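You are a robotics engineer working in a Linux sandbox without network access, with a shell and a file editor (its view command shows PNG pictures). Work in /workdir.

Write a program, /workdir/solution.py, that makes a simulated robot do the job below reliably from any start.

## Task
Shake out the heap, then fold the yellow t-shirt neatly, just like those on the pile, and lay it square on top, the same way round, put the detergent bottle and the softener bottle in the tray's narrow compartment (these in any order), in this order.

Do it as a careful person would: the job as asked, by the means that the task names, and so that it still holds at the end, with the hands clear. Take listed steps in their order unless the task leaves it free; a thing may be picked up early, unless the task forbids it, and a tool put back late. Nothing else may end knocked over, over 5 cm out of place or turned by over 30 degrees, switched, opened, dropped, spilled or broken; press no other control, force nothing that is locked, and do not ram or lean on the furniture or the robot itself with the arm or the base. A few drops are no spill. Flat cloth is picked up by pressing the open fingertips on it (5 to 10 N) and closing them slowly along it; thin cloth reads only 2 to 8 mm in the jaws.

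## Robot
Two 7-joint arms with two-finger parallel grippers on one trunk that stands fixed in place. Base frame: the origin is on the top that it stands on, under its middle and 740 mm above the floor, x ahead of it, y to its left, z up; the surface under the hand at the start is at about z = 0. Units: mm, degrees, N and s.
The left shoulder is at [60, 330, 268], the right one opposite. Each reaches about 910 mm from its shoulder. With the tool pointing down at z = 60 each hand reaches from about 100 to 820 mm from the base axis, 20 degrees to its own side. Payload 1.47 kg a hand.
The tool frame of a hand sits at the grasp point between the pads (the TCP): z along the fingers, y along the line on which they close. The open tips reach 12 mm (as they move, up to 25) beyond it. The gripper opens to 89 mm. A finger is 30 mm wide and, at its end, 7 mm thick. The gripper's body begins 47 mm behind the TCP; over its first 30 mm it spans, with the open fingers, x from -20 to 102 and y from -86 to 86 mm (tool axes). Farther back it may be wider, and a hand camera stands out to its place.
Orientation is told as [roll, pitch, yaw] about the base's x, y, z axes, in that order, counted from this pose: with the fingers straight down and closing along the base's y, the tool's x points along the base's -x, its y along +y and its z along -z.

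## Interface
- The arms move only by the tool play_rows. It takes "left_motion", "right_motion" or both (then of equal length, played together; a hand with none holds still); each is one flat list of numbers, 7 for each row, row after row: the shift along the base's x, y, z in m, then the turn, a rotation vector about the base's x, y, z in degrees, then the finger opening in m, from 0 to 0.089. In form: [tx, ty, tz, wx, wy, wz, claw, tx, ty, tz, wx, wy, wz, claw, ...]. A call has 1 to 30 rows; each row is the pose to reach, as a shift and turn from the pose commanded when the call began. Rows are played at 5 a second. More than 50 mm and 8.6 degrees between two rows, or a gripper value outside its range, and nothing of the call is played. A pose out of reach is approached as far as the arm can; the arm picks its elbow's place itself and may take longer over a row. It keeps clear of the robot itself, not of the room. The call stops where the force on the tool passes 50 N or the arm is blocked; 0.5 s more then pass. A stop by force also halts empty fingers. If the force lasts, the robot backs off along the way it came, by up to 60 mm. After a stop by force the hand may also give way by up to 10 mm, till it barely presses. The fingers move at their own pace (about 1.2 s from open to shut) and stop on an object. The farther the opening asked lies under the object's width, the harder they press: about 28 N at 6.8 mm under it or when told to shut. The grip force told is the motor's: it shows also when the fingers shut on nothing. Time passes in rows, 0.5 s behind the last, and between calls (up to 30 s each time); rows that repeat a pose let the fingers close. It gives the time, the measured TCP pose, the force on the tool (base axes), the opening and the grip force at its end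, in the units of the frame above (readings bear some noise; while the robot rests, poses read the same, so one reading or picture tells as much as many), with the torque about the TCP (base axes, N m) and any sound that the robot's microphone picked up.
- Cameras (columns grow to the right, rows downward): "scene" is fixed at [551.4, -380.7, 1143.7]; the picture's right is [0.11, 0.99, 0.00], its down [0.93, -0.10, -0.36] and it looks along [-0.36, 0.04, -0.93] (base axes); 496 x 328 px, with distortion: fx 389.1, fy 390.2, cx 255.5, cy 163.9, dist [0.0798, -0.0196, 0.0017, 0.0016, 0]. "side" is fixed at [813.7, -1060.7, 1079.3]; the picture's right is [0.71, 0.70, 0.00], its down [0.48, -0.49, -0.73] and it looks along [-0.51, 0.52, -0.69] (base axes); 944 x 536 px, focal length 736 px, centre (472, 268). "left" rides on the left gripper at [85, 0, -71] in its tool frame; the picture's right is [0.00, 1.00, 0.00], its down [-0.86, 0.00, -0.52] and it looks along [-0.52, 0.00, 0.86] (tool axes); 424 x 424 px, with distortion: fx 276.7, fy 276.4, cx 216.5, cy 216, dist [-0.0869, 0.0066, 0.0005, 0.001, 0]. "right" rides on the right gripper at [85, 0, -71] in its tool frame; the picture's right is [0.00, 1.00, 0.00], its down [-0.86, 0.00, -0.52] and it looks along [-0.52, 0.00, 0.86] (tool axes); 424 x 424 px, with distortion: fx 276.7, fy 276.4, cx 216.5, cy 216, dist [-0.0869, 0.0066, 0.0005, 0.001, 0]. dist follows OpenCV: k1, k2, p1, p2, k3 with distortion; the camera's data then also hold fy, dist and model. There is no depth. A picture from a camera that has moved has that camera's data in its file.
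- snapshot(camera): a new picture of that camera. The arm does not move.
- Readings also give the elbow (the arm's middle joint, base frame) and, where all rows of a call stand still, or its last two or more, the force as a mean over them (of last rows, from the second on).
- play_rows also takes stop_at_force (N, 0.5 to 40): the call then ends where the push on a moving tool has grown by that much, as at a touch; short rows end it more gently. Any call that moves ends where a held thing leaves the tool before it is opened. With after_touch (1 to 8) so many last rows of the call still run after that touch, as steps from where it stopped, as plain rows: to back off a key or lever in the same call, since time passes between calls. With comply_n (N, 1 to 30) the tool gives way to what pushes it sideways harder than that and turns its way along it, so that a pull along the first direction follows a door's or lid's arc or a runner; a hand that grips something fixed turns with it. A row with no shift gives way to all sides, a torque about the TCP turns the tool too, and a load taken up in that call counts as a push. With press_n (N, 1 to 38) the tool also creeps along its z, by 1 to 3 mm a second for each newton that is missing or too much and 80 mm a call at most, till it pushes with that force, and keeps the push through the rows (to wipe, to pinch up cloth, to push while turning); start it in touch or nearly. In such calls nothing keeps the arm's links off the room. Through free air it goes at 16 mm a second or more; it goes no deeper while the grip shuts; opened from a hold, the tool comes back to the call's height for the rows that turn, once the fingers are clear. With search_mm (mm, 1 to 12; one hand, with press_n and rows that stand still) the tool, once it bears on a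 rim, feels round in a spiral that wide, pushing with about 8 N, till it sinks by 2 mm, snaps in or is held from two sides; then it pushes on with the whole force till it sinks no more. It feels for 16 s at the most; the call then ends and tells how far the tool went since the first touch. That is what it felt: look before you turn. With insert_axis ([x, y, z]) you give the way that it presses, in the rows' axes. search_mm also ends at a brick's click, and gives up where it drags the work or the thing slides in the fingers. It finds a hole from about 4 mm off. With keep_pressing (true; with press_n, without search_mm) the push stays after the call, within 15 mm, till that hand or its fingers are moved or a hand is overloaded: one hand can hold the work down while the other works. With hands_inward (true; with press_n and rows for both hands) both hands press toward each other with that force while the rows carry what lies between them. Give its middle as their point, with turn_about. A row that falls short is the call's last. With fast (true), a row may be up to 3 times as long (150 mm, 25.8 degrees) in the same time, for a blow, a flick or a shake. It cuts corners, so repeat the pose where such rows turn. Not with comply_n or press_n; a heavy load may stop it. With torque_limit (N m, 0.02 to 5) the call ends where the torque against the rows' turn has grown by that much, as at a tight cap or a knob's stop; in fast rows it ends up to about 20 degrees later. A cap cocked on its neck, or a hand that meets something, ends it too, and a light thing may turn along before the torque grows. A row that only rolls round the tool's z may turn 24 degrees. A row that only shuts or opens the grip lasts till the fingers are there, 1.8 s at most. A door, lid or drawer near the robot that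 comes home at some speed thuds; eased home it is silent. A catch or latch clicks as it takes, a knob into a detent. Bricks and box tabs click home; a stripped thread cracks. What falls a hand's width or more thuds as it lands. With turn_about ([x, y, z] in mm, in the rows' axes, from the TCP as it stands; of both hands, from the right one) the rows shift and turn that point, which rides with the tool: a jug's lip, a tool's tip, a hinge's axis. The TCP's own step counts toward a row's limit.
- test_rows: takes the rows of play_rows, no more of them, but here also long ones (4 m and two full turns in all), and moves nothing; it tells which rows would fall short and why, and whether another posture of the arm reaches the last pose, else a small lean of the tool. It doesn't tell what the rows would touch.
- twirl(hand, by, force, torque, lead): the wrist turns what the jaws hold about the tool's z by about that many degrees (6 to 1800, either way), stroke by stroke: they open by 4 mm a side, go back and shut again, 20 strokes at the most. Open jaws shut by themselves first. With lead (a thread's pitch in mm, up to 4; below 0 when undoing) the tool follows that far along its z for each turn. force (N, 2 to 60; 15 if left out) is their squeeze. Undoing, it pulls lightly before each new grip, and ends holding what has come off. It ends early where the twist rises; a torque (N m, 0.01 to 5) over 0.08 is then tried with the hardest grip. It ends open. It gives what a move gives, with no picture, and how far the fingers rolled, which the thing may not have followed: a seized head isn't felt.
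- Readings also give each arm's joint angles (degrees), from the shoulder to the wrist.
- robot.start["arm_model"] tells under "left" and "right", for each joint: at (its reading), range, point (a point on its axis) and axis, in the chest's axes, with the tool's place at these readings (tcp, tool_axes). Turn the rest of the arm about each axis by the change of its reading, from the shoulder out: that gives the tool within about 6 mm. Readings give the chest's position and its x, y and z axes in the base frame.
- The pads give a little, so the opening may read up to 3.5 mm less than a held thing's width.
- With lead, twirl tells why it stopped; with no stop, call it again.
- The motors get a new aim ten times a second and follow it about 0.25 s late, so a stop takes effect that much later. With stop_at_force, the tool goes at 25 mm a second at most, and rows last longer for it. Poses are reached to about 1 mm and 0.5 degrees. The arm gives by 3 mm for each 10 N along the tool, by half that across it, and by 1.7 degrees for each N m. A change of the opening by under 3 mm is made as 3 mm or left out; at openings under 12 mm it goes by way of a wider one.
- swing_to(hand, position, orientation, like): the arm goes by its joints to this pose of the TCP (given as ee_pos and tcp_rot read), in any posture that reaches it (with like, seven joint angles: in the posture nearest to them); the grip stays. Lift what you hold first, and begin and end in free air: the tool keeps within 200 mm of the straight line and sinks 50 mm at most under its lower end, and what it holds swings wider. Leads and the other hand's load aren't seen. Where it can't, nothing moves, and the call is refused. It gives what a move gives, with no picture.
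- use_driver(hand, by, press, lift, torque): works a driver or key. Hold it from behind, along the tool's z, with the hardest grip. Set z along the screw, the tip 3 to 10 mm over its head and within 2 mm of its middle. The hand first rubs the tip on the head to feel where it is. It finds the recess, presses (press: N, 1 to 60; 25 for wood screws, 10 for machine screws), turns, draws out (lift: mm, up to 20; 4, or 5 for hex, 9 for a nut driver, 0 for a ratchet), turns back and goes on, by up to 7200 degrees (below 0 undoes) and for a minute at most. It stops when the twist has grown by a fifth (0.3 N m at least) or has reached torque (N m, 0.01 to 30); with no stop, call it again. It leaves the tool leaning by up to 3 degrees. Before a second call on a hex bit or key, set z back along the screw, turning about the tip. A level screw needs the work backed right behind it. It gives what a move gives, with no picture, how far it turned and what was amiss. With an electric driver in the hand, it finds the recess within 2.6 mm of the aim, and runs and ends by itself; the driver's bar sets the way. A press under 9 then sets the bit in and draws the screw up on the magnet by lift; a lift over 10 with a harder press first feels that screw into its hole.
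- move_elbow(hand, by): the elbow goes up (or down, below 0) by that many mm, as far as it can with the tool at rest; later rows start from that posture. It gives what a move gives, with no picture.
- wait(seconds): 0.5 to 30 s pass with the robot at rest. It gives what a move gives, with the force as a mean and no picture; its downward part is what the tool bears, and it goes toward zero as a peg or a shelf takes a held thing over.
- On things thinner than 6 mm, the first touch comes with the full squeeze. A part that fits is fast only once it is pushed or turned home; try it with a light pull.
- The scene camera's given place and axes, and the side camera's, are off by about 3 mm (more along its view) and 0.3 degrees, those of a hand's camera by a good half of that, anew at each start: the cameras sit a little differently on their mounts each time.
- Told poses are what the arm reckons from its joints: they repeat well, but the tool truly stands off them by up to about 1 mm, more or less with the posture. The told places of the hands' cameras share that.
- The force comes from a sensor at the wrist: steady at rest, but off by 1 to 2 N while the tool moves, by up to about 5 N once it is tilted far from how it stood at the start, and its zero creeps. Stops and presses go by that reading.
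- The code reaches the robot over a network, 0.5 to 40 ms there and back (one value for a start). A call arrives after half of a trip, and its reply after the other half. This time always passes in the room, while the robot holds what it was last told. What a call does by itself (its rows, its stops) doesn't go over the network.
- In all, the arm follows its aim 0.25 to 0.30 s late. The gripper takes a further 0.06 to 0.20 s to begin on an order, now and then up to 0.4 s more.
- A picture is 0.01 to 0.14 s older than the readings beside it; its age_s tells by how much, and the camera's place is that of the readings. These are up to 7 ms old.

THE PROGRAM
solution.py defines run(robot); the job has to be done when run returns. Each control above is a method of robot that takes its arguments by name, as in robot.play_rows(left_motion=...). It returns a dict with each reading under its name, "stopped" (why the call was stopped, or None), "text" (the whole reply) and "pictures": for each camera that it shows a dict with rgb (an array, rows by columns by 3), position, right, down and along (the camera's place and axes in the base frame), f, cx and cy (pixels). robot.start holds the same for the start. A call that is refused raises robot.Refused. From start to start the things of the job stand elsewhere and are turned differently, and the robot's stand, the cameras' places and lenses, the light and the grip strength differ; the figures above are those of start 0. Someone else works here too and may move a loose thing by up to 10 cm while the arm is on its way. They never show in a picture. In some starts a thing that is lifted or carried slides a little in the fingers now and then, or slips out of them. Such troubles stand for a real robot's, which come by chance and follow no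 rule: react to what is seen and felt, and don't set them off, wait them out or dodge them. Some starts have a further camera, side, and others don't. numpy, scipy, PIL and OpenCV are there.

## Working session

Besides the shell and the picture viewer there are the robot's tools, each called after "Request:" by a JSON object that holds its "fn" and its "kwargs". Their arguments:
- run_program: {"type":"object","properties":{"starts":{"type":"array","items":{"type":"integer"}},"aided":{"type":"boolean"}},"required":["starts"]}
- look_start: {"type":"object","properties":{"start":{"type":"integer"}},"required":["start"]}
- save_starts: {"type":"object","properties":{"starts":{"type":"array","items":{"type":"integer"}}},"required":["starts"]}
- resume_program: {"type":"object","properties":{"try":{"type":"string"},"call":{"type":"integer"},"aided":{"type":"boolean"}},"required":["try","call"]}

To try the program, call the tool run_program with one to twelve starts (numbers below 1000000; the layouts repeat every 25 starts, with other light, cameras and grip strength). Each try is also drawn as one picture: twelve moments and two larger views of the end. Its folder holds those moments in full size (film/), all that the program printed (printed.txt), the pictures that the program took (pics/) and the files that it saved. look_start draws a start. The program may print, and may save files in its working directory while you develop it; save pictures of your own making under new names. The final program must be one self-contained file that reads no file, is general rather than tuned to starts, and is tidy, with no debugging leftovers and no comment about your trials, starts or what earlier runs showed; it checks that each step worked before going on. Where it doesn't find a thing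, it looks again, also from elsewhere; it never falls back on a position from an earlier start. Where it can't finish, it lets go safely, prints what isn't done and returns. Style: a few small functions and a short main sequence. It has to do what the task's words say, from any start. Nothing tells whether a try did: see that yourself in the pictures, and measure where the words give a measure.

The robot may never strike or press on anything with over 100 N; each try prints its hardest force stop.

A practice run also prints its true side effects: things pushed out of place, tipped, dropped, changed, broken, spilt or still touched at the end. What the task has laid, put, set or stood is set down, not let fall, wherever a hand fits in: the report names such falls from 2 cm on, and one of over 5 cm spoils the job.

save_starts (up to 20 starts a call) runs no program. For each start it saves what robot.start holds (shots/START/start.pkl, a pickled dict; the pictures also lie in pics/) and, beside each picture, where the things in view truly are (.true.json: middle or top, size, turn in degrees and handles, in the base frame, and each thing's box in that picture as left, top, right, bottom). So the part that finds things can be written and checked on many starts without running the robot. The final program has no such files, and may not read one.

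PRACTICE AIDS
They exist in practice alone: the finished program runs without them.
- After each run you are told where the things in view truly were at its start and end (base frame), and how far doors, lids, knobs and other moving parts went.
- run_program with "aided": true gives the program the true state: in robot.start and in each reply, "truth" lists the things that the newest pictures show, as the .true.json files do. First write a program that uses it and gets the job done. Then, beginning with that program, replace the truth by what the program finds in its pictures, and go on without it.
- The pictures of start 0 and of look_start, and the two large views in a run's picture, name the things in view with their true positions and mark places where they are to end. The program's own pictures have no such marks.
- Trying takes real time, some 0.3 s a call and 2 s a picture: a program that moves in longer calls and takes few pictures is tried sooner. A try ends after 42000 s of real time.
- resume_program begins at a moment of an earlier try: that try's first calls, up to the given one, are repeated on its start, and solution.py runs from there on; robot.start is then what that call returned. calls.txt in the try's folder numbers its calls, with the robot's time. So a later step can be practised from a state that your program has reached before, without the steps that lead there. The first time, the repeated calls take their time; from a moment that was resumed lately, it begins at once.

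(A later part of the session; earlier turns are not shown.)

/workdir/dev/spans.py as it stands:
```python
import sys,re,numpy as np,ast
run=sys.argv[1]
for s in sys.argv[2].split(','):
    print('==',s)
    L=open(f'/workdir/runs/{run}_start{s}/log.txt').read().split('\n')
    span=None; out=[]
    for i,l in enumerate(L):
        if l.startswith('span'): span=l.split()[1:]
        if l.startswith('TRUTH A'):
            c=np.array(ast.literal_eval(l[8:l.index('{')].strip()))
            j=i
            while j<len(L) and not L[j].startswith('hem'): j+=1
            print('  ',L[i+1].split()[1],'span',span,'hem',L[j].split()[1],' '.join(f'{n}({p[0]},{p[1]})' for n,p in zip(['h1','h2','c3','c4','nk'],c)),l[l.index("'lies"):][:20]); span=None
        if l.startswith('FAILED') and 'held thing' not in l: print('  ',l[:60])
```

Request:
{"fn": "run_program", "kwargs": {"starts": [350,351,352,353,354,355,356,357,358,359,360,361], "aided": true}}

```text
start 350: the program ran to its end; ended at 438 s after 237 calls; force stops 0; side effects: none; picture: runs/028_start350/film.png
truly, at the start (base frame, mm): yellow t-shirt middle [-52.0, -624.0, 32.0], its own corners (two of the hem, then the upper outer ends) [[24.0, -647.0, 1.0], [-47.0, -629.0, 1.0], [-65.0, -514.0, 1.0], [-27.0, -715.0, 1.0]], the middle of its top edge [-123.0, -573.0, 5.0], 21% lying open; detergent bottle middle [376.0, -640.0, 64.0], turned 95.0 degrees; tray's narrow compartment top [198.0, 102.0, 4.0], turned 100.0 degrees; softener bottle middle [278.0, -657.0, 64.0], turned 106.0 degrees; folded yellow t-shirt middle [367.0, 134.0, 35.0], turned 101.0 degrees; folded yellow t-shirt middle [359.0, 127.0, 14.0], turned 100.0 degrees; brown offer tray middle [325.0, 125.0, 8.0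], turned 100.0 degrees
truly, at the end (base frame, mm): yellow t-shirt middle [382.0, 137.0, 57.0], its own corners (two of the hem, then the upper outer ends) [[302.0, 125.0, 49.0], [290.0, 136.0, 47.0], [372.0, 102.0, 55.0], [342.0, 187.0, 46.0]], the middle of its top edge [269.0, 120.0, 48.0], 27% lying open; detergent bottle middle [194.0, 129.0, 68.0], turned -175.0 degrees; tray's narrow compartment top [199.0, 102.0, 4.0], turned 100.0 degrees; softener bottle middle [208.0, 38.0, 67.0], turned -64.0 degrees; folded yellow t-shirt middle [368.0, 135.0, 35.0], turned 101.0 degrees; folded yellow t-shirt middle [359.0, 127.0, 14.0], turned 100.0 degrees; brown offer tray middle [325.0, 125.0, 8.0], turned 100.0 degrees
truly, parts that move: door lever turns from 0 (shut) to 40 (open) degrees: -0 at the start, -0 to -0 on the way, -0 at the end
MODE 0 check
Starting the shirt again: practice: check

start 351: the program ran to its end; ended at 605 s after 317 calls; force stops 0; side effects: none; picture: runs/028_start351/film.png
truly, at the start (base frame, mm): yellow t-shirt middle [-12.0, -678.0, 32.0], its own corners (two of the hem, then the upper outer ends) [[65.0, -661.0, 1.0], [-5.0, -680.0, 1.0], [-77.0, -588.0, 1.0], [54.0, -745.0, 1.0]], the middle of its top edge [-99.0, -668.0, 5.0], 20% lying open; detergent bottle middle [380.0, -658.0, 64.0], turned 109.0 degrees; tray's narrow compartment top [204.0, 181.0, 4.0], turned 84.0 degrees; softener bottle middle [265.0, -627.0, 64.0], turned 61.0 degrees; folded yellow t-shirt middle [375.0, 166.0, 35.0], turned 85.0 degrees; folded yellow t-shirt middle [369.0, 170.0, 14.0], turned 84.0 degrees; brown offer tray middle [332.0, 169.0, 8.0], turned 84.0 degrees
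truly, at the end (base frame, mm): yellow t-shirt middle [382.0, 169.0, 57.0], its own corners (two of the hem, then the upper outer ends) [[287.0, 175.0, 47.0], [283.0, 186.0, 47.0], [367.0, 148.0, 54.0], [367.0, 234.0, 47.0]], the middle of its top edge [271.0, 174.0, 61.0], 27% lying open; detergent bottle middle [202.0, 213.0, 68.0], turned -158.0 degrees; tray's narrow compartment top [204.0, 181.0, 4.0], turned 84.0 degrees; softener bottle middle [193.0, 123.0, 68.0], turned 109.0 degrees; folded yellow t-shirt middle [376.0, 166.0, 35.0], turned 85.0 degrees; folded yellow t-shirt middle [369.0, 170.0, 14.0], turned 84.0 degrees; brown offer tray middle [332.0, 169.0, 8.0], turned 84.0 degrees
MODE 1 ('stack', 2, 'right')
Starting the shirt again: practice: hand opened
Starting the shirt again: the front of the shirt does not show
Going for a bottle again: stopped in row 12 (right hand): the held thing left the tool; the commanded pose is now the measured one
Going for a bottle again: stopped in row 30 (right hand): the held thing left the tool; the commanded pose is now the measured one
Going for a bottle again: stopped in row 13 (right hand): the held thing left the tool; the commanded pose is now the measured one

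start 352: the program ran to its end; ended at 636 s after 348 calls; force stops 0; side effects: none; picture: runs/028_start352/film.png
truly, at the start (base frame, mm): yellow t-shirt middle [-25.0, -558.0, 32.0], its own corners (two of the hem, then the upper outer ends) [[54.0, -569.0, 1.0], [-19.0, -562.0, 1.0], [-54.0, -451.0, 1.0], [14.0, -644.0, 1.0]], the middle of its top edge [-103.0, -518.0, 5.0], 21% lying open; detergent bottle middle [439.0, -654.0, 64.0], turned 101.0 degrees; tray's narrow compartment top [215.0, 173.0, 4.0], turned 90.0 degrees; softener bottle middle [309.0, -655.0, 64.0], turned 109.0 degrees; folded yellow t-shirt middle [387.0, 174.0, 35.0], turned 90.0 degrees; folded yellow t-shirt middle [380.0, 173.0, 14.0], turned 89.0 degrees; brown offer tray middle [344.0, 173.0, 8.0], turned 90.0 degrees
truly, at the end (base frame, mm): yellow t-shirt middle [398.0, 171.0, 56.0], its own corners (two of the hem, then the upper outer ends) [[330.0, 163.0, 49.0], [318.0, 176.0, 47.0], [364.0, 120.0, 55.0], [369.0, 228.0, 47.0]], the middle of its top edge [280.0, 172.0, 47.0], 28% lying open; detergent bottle middle [212.0, 201.0, 68.0], turned -167.0 degrees; tray's narrow compartment top [216.0, 173.0, 4.0], turned 90.0 degrees; softener bottle middle [215.0, 105.0, 68.0], turned -64.0 degrees; folded yellow t-shirt middle [388.0, 174.0, 35.0], turned 90.0 degrees; folded yellow t-shirt middle [381.0, 173.0, 14.0], turned 89.0 degrees; brown offer tray middle [344.0, 172.0, 8.0], turned 90.0 degrees
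MODE 2 ('stack', 2, 'left')
Starting the shirt again: practice: hand opened
Starting the shirt again: the hem does not show
Starting the shirt again: the fingers do not catch the cloth
Going for a bottle again: stopped in row 5 (right hand): the held thing left the tool; the commanded pose is now the measured one
Going for a bottle again: stopped in row 1 (right hand): the held thing left the tool; the commanded pose is now the measured one

start 353: the program ran to its end; ended at 556 s after 289 calls; force stops 0; side effects: none; picture: runs/028_start353/film.png
truly, at the start (base frame, mm): yellow t-shirt middle [37.0, -564.0, 32.0], its own corners (two of the hem, then the upper outer ends) [[116.0, -567.0, 1.0], [43.0, -568.0, 1.0], [-2.0, -461.0, 1.0], [84.0, -646.0, 1.0]], the middle of its top edge [-44.0, -533.0, 5.0], 21% lying open; detergent bottle middle [531.0, -630.0, 64.0], turned 75.0 degrees; tray's narrow compartment top [300.0, 149.0, 4.0], turned 95.0 degrees; softener bottle middle [439.0, -651.0, 64.0], turned 98.0 degrees; folded yellow t-shirt middle [471.0, 166.0, 35.0], turned 96.0 degrees; brown offer tray middle [428.0, 161.0, 8.0], turned 95.0 degrees; folded yellow t-shirt middle [463.0, 161.0, 14.0], turned 95.0 degrees
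truly, at the end (base frame, mm): yellow t-shirt middle [318.0, -295.0, 8.0], its own corners (two of the hem, then the upper outer ends) [[365.0, -545.0, 3.0], [268.0, -431.0, 10.0], [224.0, -135.0, 30.0], [373.0, -314.0, 1.0]], the middle of its top edge [394.0, -142.0, 2.0], 64% lying open; detergent bottle middle [298.0, 173.0, 68.0], turned 159.0 degrees; tray's narrow compartment top [300.0, 149.0, 4.0], turned 95.0 degrees; softener bottle middle [307.0, 85.0, 68.0], turned -75.0 degrees; folded yellow t-shirt middle [471.0, 166.0, 35.0], turned 96.0 degrees; folded yellow t-shirt middle [463.0, 161.0, 14.0], turned 95.0 degrees; brown offer tray middle [428.0, 161.0, 8.0], turned 95.0 degrees
MODE 3 ('stack', 4, 'right')
Starting the shirt again: practice: hand opened
Starting the shirt again: the fingers do not catch the cloth
Starting the shirt again: the hem does not show
Starting the shirt again: the front of the shirt does not show
Starting the shirt again: the hem does not show
Starting the shirt again: stopped in row 3 (right hand): the arm was blocked (upper arm on something outside); the commanded pose is now the measured one
Not done: the shirt could not be folded neatly onto the pile

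start 354: the program ran to its end; ended at 426 s after 235 calls; force stops 0; side effects: none; picture: runs/028_start354/film.png
truly, at the start (base frame, mm): yellow t-shirt middle [72.0, -638.0, 32.0], its own corners (two of the hem, then the upper outer ends) [[151.0, -631.0, 1.0], [79.0, -642.0, 1.0], [19.0, -542.0, 1.0], [130.0, -713.0, 1.0]], the middle of its top edge [-13.0, -619.0, 5.0], 21% lying open; detergent bottle middle [539.0, -630.0, 64.0], turned 75.0 degrees; tray's narrow compartment top [296.0, 155.0, 4.0], turned 92.0 degrees; softener bottle middle [355.0, -641.0, 64.0], turned 111.0 degrees; folded yellow t-shirt middle [468.0, 162.0, 35.0], turned 92.0 degrees; folded yellow t-shirt middle [459.0, 159.0, 14.0], turned 91.0 degrees; brown offer tray middle [425.0, 159.0, 8.0], turned 92.0 degrees; door lever middle [-222.0, -1011.0, 281.0], turned to -0.0 degrees (shut 0.0, open 40.0)
truly, at the end (base frame, mm): yellow t-shirt middle [476.0, 160.0, 58.0], its own corners (two of the hem, then the upper outer ends) [[404.0, 164.0, 51.0], [388.0, 169.0, 47.0], [455.0, 139.0, 55.0], [428.0, 220.0, 47.0]], the middle of its top edge [356.0, 161.0, 47.0], 28% lying open; detergent bottle middle [300.0, 179.0, 68.0], turned 79.0 degrees; tray's narrow compartment top [296.0, 155.0, 4.0], turned 92.0 degrees; softener bottle middle [301.0, 87.0, 68.0], turned 87.0 degrees; folded yellow t-shirt middle [468.0, 162.0, 35.0], turned 92.0 degrees; folded yellow t-shirt middle [459.0, 159.0, 14.0], turned 91.0 degrees; brown offer tray middle [425.0, 159.0, 8.0], turned 92.0 degrees
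truly, parts that move: door lever turns from 0 (shut) to 40 (open) degrees: -0 at the start, -0 to -0 on the way, -0 at the end
MODE 4 ('spread', 2, 'left')
Starting the shirt again: practice: hand opened
Starting the shirt again: the fingers do not catch the cloth
Going for a bottle again: stopped in row 27 (right hand): the held thing left the tool; the commanded pose is now the measured one
Going for a bottle again: stopped in row 22 (right hand): the held thing left the tool; the commanded pose is now the measured one

start 355: the program ran to its end; ended at 433 s after 229 calls; force stops 0; side effects: none; picture: runs/028_start355/film.png
truly, at the start (base frame, mm): yellow t-shirt middle [66.0, -649.0, 32.0], its own corners (two of the hem, then the upper outer ends) [[144.0, -635.0, 1.0], [73.0, -651.0, 1.0], [5.0, -557.0, 1.0], [130.0, -718.0, 1.0]], the middle of its top edge [-20.0, -636.0, 5.0], 20% lying open; detergent bottle middle [513.0, -639.0, 64.0], turned 114.0 degrees; tray's narrow compartment top [294.0, 143.0, 4.0], turned 90.0 degrees; softener bottle middle [374.0, -629.0, 64.0], turned 98.0 degrees; folded yellow t-shirt middle [465.0, 146.0, 35.0], turned 91.0 degrees; folded yellow t-shirt middle [458.0, 145.0, 14.0], turned 90.0 degrees; brown offer tray middle [422.0, 144.0, 8.0], turned 90.0 degrees
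truly, at the end (base frame, mm): yellow t-shirt middle [477.0, 148.0, 56.0], its own corners (two of the hem, then the upper outer ends) [[408.0, 150.0, 54.0], [382.0, 175.0, 47.0], [464.0, 109.0, 54.0], [433.0, 203.0, 47.0]], the middle of its top edge [359.0, 150.0, 47.0], 29% lying open; detergent bottle middle [296.0, 168.0, 68.0], turned -64.0 degrees; tray's narrow compartment top [294.0, 143.0, 4.0], turned 90.0 degrees; softener bottle middle [297.0, 79.0, 68.0], turned -81.0 degrees; folded yellow t-shirt middle [466.0, 146.0, 35.0], turned 91.0 degrees; folded yellow t-shirt middle [459.0, 145.0, 14.0], turned 90.0 degrees; brown offer tray middle [423.0, 144.0, 8.0], turned 90.0 degrees
MODE 5 ('stack', 4, 'left')
Starting the shirt again: practice: hand opened

start 356: the program ran to its end; ended at 354 s after 200 calls; force stops 0; side effects: none; picture: runs/028_start356/film.png
truly, at the start (base frame, mm): yellow t-shirt middle [44.0, -648.0, 32.0], its own corners (two of the hem, then the upper outer ends) [[123.0, -647.0, 1.0], [50.0, -652.0, 1.0], [-2.0, -548.0, 1.0], [96.0, -727.0, 1.0]], the middle of its top edge [-39.0, -622.0, 5.0], 21% lying open; detergent bottle middle [423.0, -660.0, 64.0], turned 79.0 degrees; tray's narrow compartment top [198.0, 204.0, 4.0], turned 78.0 degrees; softener bottle middle [287.0, -651.0, 64.0], turned 97.0 degrees; folded yellow t-shirt middle [366.0, 168.0, 35.0], turned 78.0 degrees; folded yellow t-shirt middle [360.0, 174.0, 14.0], turned 77.0 degrees; brown offer tray middle [324.0, 176.0, 8.0], turned 78.0 degrees
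truly, at the end (base frame, mm): yellow t-shirt middle [379.0, 167.0, 58.0], its own corners (two of the hem, then the upper outer ends) [[287.0, 178.0, 47.0], [292.0, 191.0, 47.0], [351.0, 147.0, 58.0], [371.0, 222.0, 47.0]], the middle of its top edge [273.0, 193.0, 51.0], 27% lying open; detergent bottle middle [204.0, 235.0, 68.0], turned -113.0 degrees; tray's narrow compartment top [198.0, 204.0, 4.0], turned 78.0 degrees; softener bottle middle [182.0, 145.0, 68.0], turned -46.0 degrees; folded yellow t-shirt middle [367.0, 168.0, 35.0], turned 78.0 degrees; folded yellow t-shirt middle [361.0, 174.0, 14.0], turned 77.0 degrees; brown offer tray middle [324.0, 176.0, 8.0], turned 78.0 degrees
MODE 6 top
Starting the shirt again: practice: hand opened
Going for a bottle again: stopped in row 8 (right hand): the held thing left the tool; the commanded pose is now the measured one

start 357: the program ran to its end; ended at 591 s after 303 calls; force stops 0; side effects: none; picture: runs/028_start357/film.png
truly, at the start (base frame, mm): yellow t-shirt middle [91.0, -563.0, 32.0], its own corners (two of the hem, then the upper outer ends) [[165.0, -591.0, 1.0], [95.0, -569.0, 1.0], [85.0, -453.0, 1.0], [110.0, -656.0, 1.0]], the middle of its top edge [23.0, -509.0, 5.0], 21% lying open; detergent bottle middle [557.0, -633.0, 64.0], turned 75.0 degrees; tray's narrow compartment top [303.0, 153.0, 4.0], turned 84.0 degrees; softener bottle middle [368.0, -634.0, 64.0], turned 87.0 degrees; folded yellow t-shirt middle [474.0, 137.0, 35.0], turned 84.0 degrees; folded yellow t-shirt middle [468.0, 141.0, 14.0], turned 83.0 degrees; brown offer tray middle [431.0, 140.0, 8.0], turned 84.0 degrees; door lever middle [-222.0, -1011.0, 281.0], turned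 to -0.0 degrees (shut 0.0, open 40.0)
truly, at the end (base frame, mm): yellow t-shirt middle [430.0, -253.0, 6.0], its own corners (two of the hem, then the upper outer ends) [[641.0, -128.0, 2.0], [632.0, -400.0, 11.0], [350.0, -404.0, 1.0], [348.0, -103.0, 1.0]], the middle of its top edge [235.0, -254.0, 2.0], 86% lying open; detergent bottle middle [305.0, 179.0, 68.0], turned -110.0 degrees; tray's narrow compartment top [303.0, 153.0, 4.0], turned 84.0 degrees; softener bottle middle [295.0, 89.0, 68.0], turned -100.0 degrees; folded yellow t-shirt middle [474.0, 137.0, 35.0], turned 84.0 degrees; folded yellow t-shirt middle [468.0, 142.0, 14.0], turned 83.0 degrees; brown offer tray middle [431.0, 140.0, 8.0], turned 84.0 degrees
truly, parts that move: door lever turns from 0 (shut) to 40 (open) degrees: -0 at the start, -0 to -0 on the way, -0 at the end
MODE 7 ('spread', 2, 'right')
Starting the shirt again: practice: hand opened
Starting the shirt again: the front of the shirt does not show
Starting the shirt again: the hem does not show
Starting the shirt again: the front of the shirt does not show
Starting the shirt again: stopped in row 3 (right hand): the arm was blocked (forearm on something outside); the commanded pose is now the measured one
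Starting the shirt again: the front of the shirt does not show
Not done: the shirt could not be folded neatly onto the pile

start 358: the program ran to its end; ended at 551 s after 291 calls; force stops 0; side effects: none; picture: runs/028_start358/film.png
truly, at the start (base frame, mm): yellow t-shirt middle [52.0, -559.0, 32.0], its own corners (two of the hem, then the upper outer ends) [[130.0, -575.0, 1.0], [57.0, -564.0, 1.0], [29.0, -451.0, 1.0], [85.0, -648.0, 1.0]], the middle of its top edge [-24.0, -516.0, 5.0], 21% lying open; detergent bottle middle [506.0, -631.0, 64.0], turned 84.0 degrees; tray's narrow compartment top [310.0, 144.0, 4.0], turned 86.0 degrees; softener bottle middle [387.0, -647.0, 64.0], turned 79.0 degrees; folded yellow t-shirt middle [482.0, 133.0, 35.0], turned 86.0 degrees; folded yellow t-shirt middle [475.0, 136.0, 14.0], turned 85.0 degrees; brown offer tray middle [438.0, 135.0, 8.0], turned 86.0 degrees
truly, at the end (base frame, mm): yellow t-shirt middle [492.0, 131.0, 56.0], its own corners (two of the hem, then the upper outer ends) [[399.0, 107.0, 47.0], [424.0, 137.0, 49.0], [451.0, 79.0, 55.0], [471.0, 178.0, 47.0]], the middle of its top edge [377.0, 143.0, 47.0], 28% lying open; detergent bottle middle [309.0, 171.0, 68.0], turned -13.0 degrees; tray's narrow compartment top [311.0, 144.0, 4.0], turned 86.0 degrees; softener bottle middle [301.0, 79.0, 68.0], turned -23.0 degrees; folded yellow t-shirt middle [482.0, 133.0, 35.0], turned 86.0 degrees; folded yellow t-shirt middle [475.0, 136.0, 14.0], turned 85.0 degrees; brown offer tray middle [439.0, 134.0, 8.0], turned 86.0 degrees
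MODE 8 ('stack', 3, 'left')
Starting the shirt again: practice: hand opened
Starting the shirt again: stopped in row 1 (right hand): the held thing left the tool; the commanded pose is now the measured one
Going for a bottle again: stopped in row 21 (right hand): the held thing left the tool; the commanded pose is now the measured one
Going for a bottle again: stopped in row 14 (right hand): the held thing left the tool; the commanded pose is now the measured one

start 359: the program ran to its end; ended at 558 s after 310 calls; force stops 0; side effects: none; picture: runs/028_start359/film.png
truly, at the start (base frame, mm): yellow t-shirt middle [-62.0, -656.0, 32.0], its own corners (two of the hem, then the upper outer ends) [[16.0, -641.0, 1.0], [-55.0, -658.0, 1.0], [-123.0, -564.0, 1.0], [3.0, -725.0, 1.0]], the middle of its top edge [-148.0, -644.0, 5.0], 21% lying open; detergent bottle middle [394.0, -654.0, 64.0], turned 69.0 degrees; tray's narrow compartment top [211.0, 164.0, 4.0], turned 87.0 degrees; softener bottle middle [287.0, -659.0, 64.0], turned 89.0 degrees; folded yellow t-shirt middle [382.0, 155.0, 35.0], turned 87.0 degrees; folded yellow t-shirt middle [375.0, 157.0, 14.0], turned 86.0 degrees; brown offer tray middle [339.0, 156.0, 8.0], turned 87.0 degrees
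truly, at the end (base frame, mm): yellow t-shirt middle [393.0, 158.0, 58.0], its own corners (two of the hem, then the upper outer ends) [[306.0, 149.0, 47.0], [303.0, 172.0, 47.0], [370.0, 147.0, 65.0], [366.0, 210.0, 49.0]], the middle of its top edge [280.0, 168.0, 49.0], 28% lying open; detergent bottle middle [216.0, 192.0, 68.0], turned 153.0 degrees; tray's narrow compartment top [211.0, 164.0, 4.0], turned 87.0 degrees; softener bottle middle [208.0, 102.0, 68.0], turned -96.0 degrees; folded yellow t-shirt middle [383.0, 155.0, 35.0], turned 87.0 degrees; folded yellow t-shirt middle [376.0, 157.0, 14.0], turned 86.0 degrees; brown offer tray middle [339.0, 156.0, 8.0], turned 87.0 degrees
MODE 9 check
Starting the shirt again: practice: check
Starting the shirt again: the hem does not show
Starting the shirt again: the front of the shirt does not show

start 360: the program ran to its end; ended at 483 s after 300 calls; force stops 0; side effects: none; picture: runs/028_start360/film.png
truly, at the start (base frame, mm): yellow t-shirt middle [-60.0, -575.0, 32.0], its own corners (two of the hem, then the upper outer ends) [[18.0, -563.0, 1.0], [-53.0, -577.0, 1.0], [-119.0, -481.0, 1.0], [2.0, -646.0, 1.0]], the middle of its top edge [-146.0, -560.0, 5.0], 21% lying open; detergent bottle middle [412.0, -630.0, 64.0], turned 62.0 degrees; tray's narrow compartment top [196.0, 191.0, 4.0], turned 83.0 degrees; softener bottle middle [294.0, -642.0, 64.0], turned 102.0 degrees; folded yellow t-shirt middle [367.0, 171.0, 35.0], turned 83.0 degrees; folded yellow t-shirt middle [361.0, 176.0, 14.0], turned 82.0 degrees; brown offer tray middle [324.0, 174.0, 8.0], turned 83.0 degrees
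truly, at the end (base frame, mm): yellow t-shirt middle [509.0, 307.0, 8.0], its own corners (two of the hem, then the upper outer ends) [[516.0, 352.0, 1.0], [447.0, 288.0, 12.0], [513.0, 371.0, 1.0], [517.0, 327.0, -89.0]], the middle of its top edge [424.0, 248.0, 54.0], 17% lying open; detergent bottle middle [90.0, 78.0, 24.0], turned -125.0 degrees; tray's narrow compartment top [197.0, 193.0, 4.0], turned 82.0 degrees; softener bottle middle [195.0, 192.0, 68.0], turned -87.0 degrees; folded yellow t-shirt middle [367.0, 170.0, 35.0], turned 82.0 degrees; folded yellow t-shirt middle [361.0, 176.0, 14.0], turned 81.0 degrees; brown offer tray middle [324.0, 174.0, 8.0], turned 82.0 degrees
MODE 10 ('stack', 3, 'both')
Starting the shirt again: practice: hand opened
Starting the shirt again: the fingers do not catch the cloth
Starting the shirt again: the fingers do not catch the cloth
Starting the shirt again: the fingers do not catch the cloth
Starting the shirt again: the fingers do not catch the cloth
Starting the shirt again: the fingers do not catch the cloth
Not done: the shirt could not be folded neatly onto the pile
Going for a bottle again: stopped in row 24 (right hand): the held thing left the tool; the commanded pose is now the measured one
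Going for a bottle again: no bottle is to be seen
Going for a bottle again: no bottle is to be seen
Going for a bottle again: no bottle is to be seen
Going for a bottle again: no bottle is to be seen
Going for a bottle again: no bottle is to be seen
Going for a bottle again: no bottle is to be seen
Going for a bottle again: no bottle is to be seen
Going for a bottle again: no bottle is to be seen
Going for a bottle again: no bottle is to be seen
Going for a bottle again: no bottle is to be seen
Going for a bottle again: no bottle is to be seen
Going for a bottle again: no bottle is to be seen
Going for a bottle again: no bottle is to be seen
Going for a bottle again: no bottle is to be seen
Going for a bottle again: no bottle is to be seen
Going for a bottle again: no bottle is to be seen
Going for a bottle again: no bottle is to be seen
Going for a bottle again: no bottle is to be seen
Going for a bottle again: no bottle is to be seen
Going for a bottle again: no bottle is to be seen
Going for a bottle again: no bottle is to be seen
Going for a bottle again: no bottle is to be seen
Not done: the detergent bottle could not be put in the tray

start 361: the program ran to its end; ended at 648 s after 348 calls; force stops 0; side effects: none; picture: runs/028_start361/film.png
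truly, at the start (base frame, mm): yellow t-shirt middle [-34.0, -647.0, 32.0], its own corners (two of the hem, then the upper outer ends) [[43.0, -627.0, 1.0], [-27.0, -649.0, 1.0], [-102.0, -560.0, 1.0], [35.0, -711.0, 1.0]], the middle of its top edge [-121.0, -641.0, 5.0], 20% lying open; detergent bottle middle [431.0, -633.0, 64.0], turned 59.0 degrees; tray's narrow compartment top [197.0, 164.0, 4.0], turned 88.0 degrees; softener bottle middle [290.0, -635.0, 64.0], turned 60.0 degrees; folded yellow t-shirt middle [369.0, 160.0, 35.0], turned 89.0 degrees; folded yellow t-shirt middle [362.0, 161.0, 14.0], turned 88.0 degrees; brown offer tray middle [326.0, 160.0, 8.0], turned 88.0 degrees
truly, at the end (base frame, mm): yellow t-shirt middle [377.0, 166.0, 57.0], its own corners (two of the hem, then the upper outer ends) [[294.0, 181.0, 52.0], [276.0, 198.0, 47.0], [376.0, 138.0, 61.0], [344.0, 216.0, 46.0]], the middle of its top edge [262.0, 174.0, 61.0], 27% lying open; detergent bottle middle [197.0, 196.0, 68.0], turned -144.0 degrees; tray's narrow compartment top [198.0, 164.0, 4.0], turned 88.0 degrees; softener bottle middle [194.0, 106.0, 68.0], turned -121.0 degrees; folded yellow t-shirt middle [370.0, 160.0, 35.0], turned 88.0 degrees; folded yellow t-shirt middle [363.0, 161.0, 14.0], turned 87.0 degrees; brown offer tray middle [326.0, 160.0, 8.0], turned 88.0 degrees
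MODE 11 ('stack', 2, 'both')
Starting the shirt again: practice: hand opened
Starting the shirt again: the hem does not show
Starting the shirt again: the front of the shirt does not show
Going for a bottle again: stopped in row 30 (right hand): the held thing left the tool; the commanded pose is now the measured one
Going for a bottle again: stopped in row 23 (right hand): the held thing left the tool; the commanded pose is now the measured one
```

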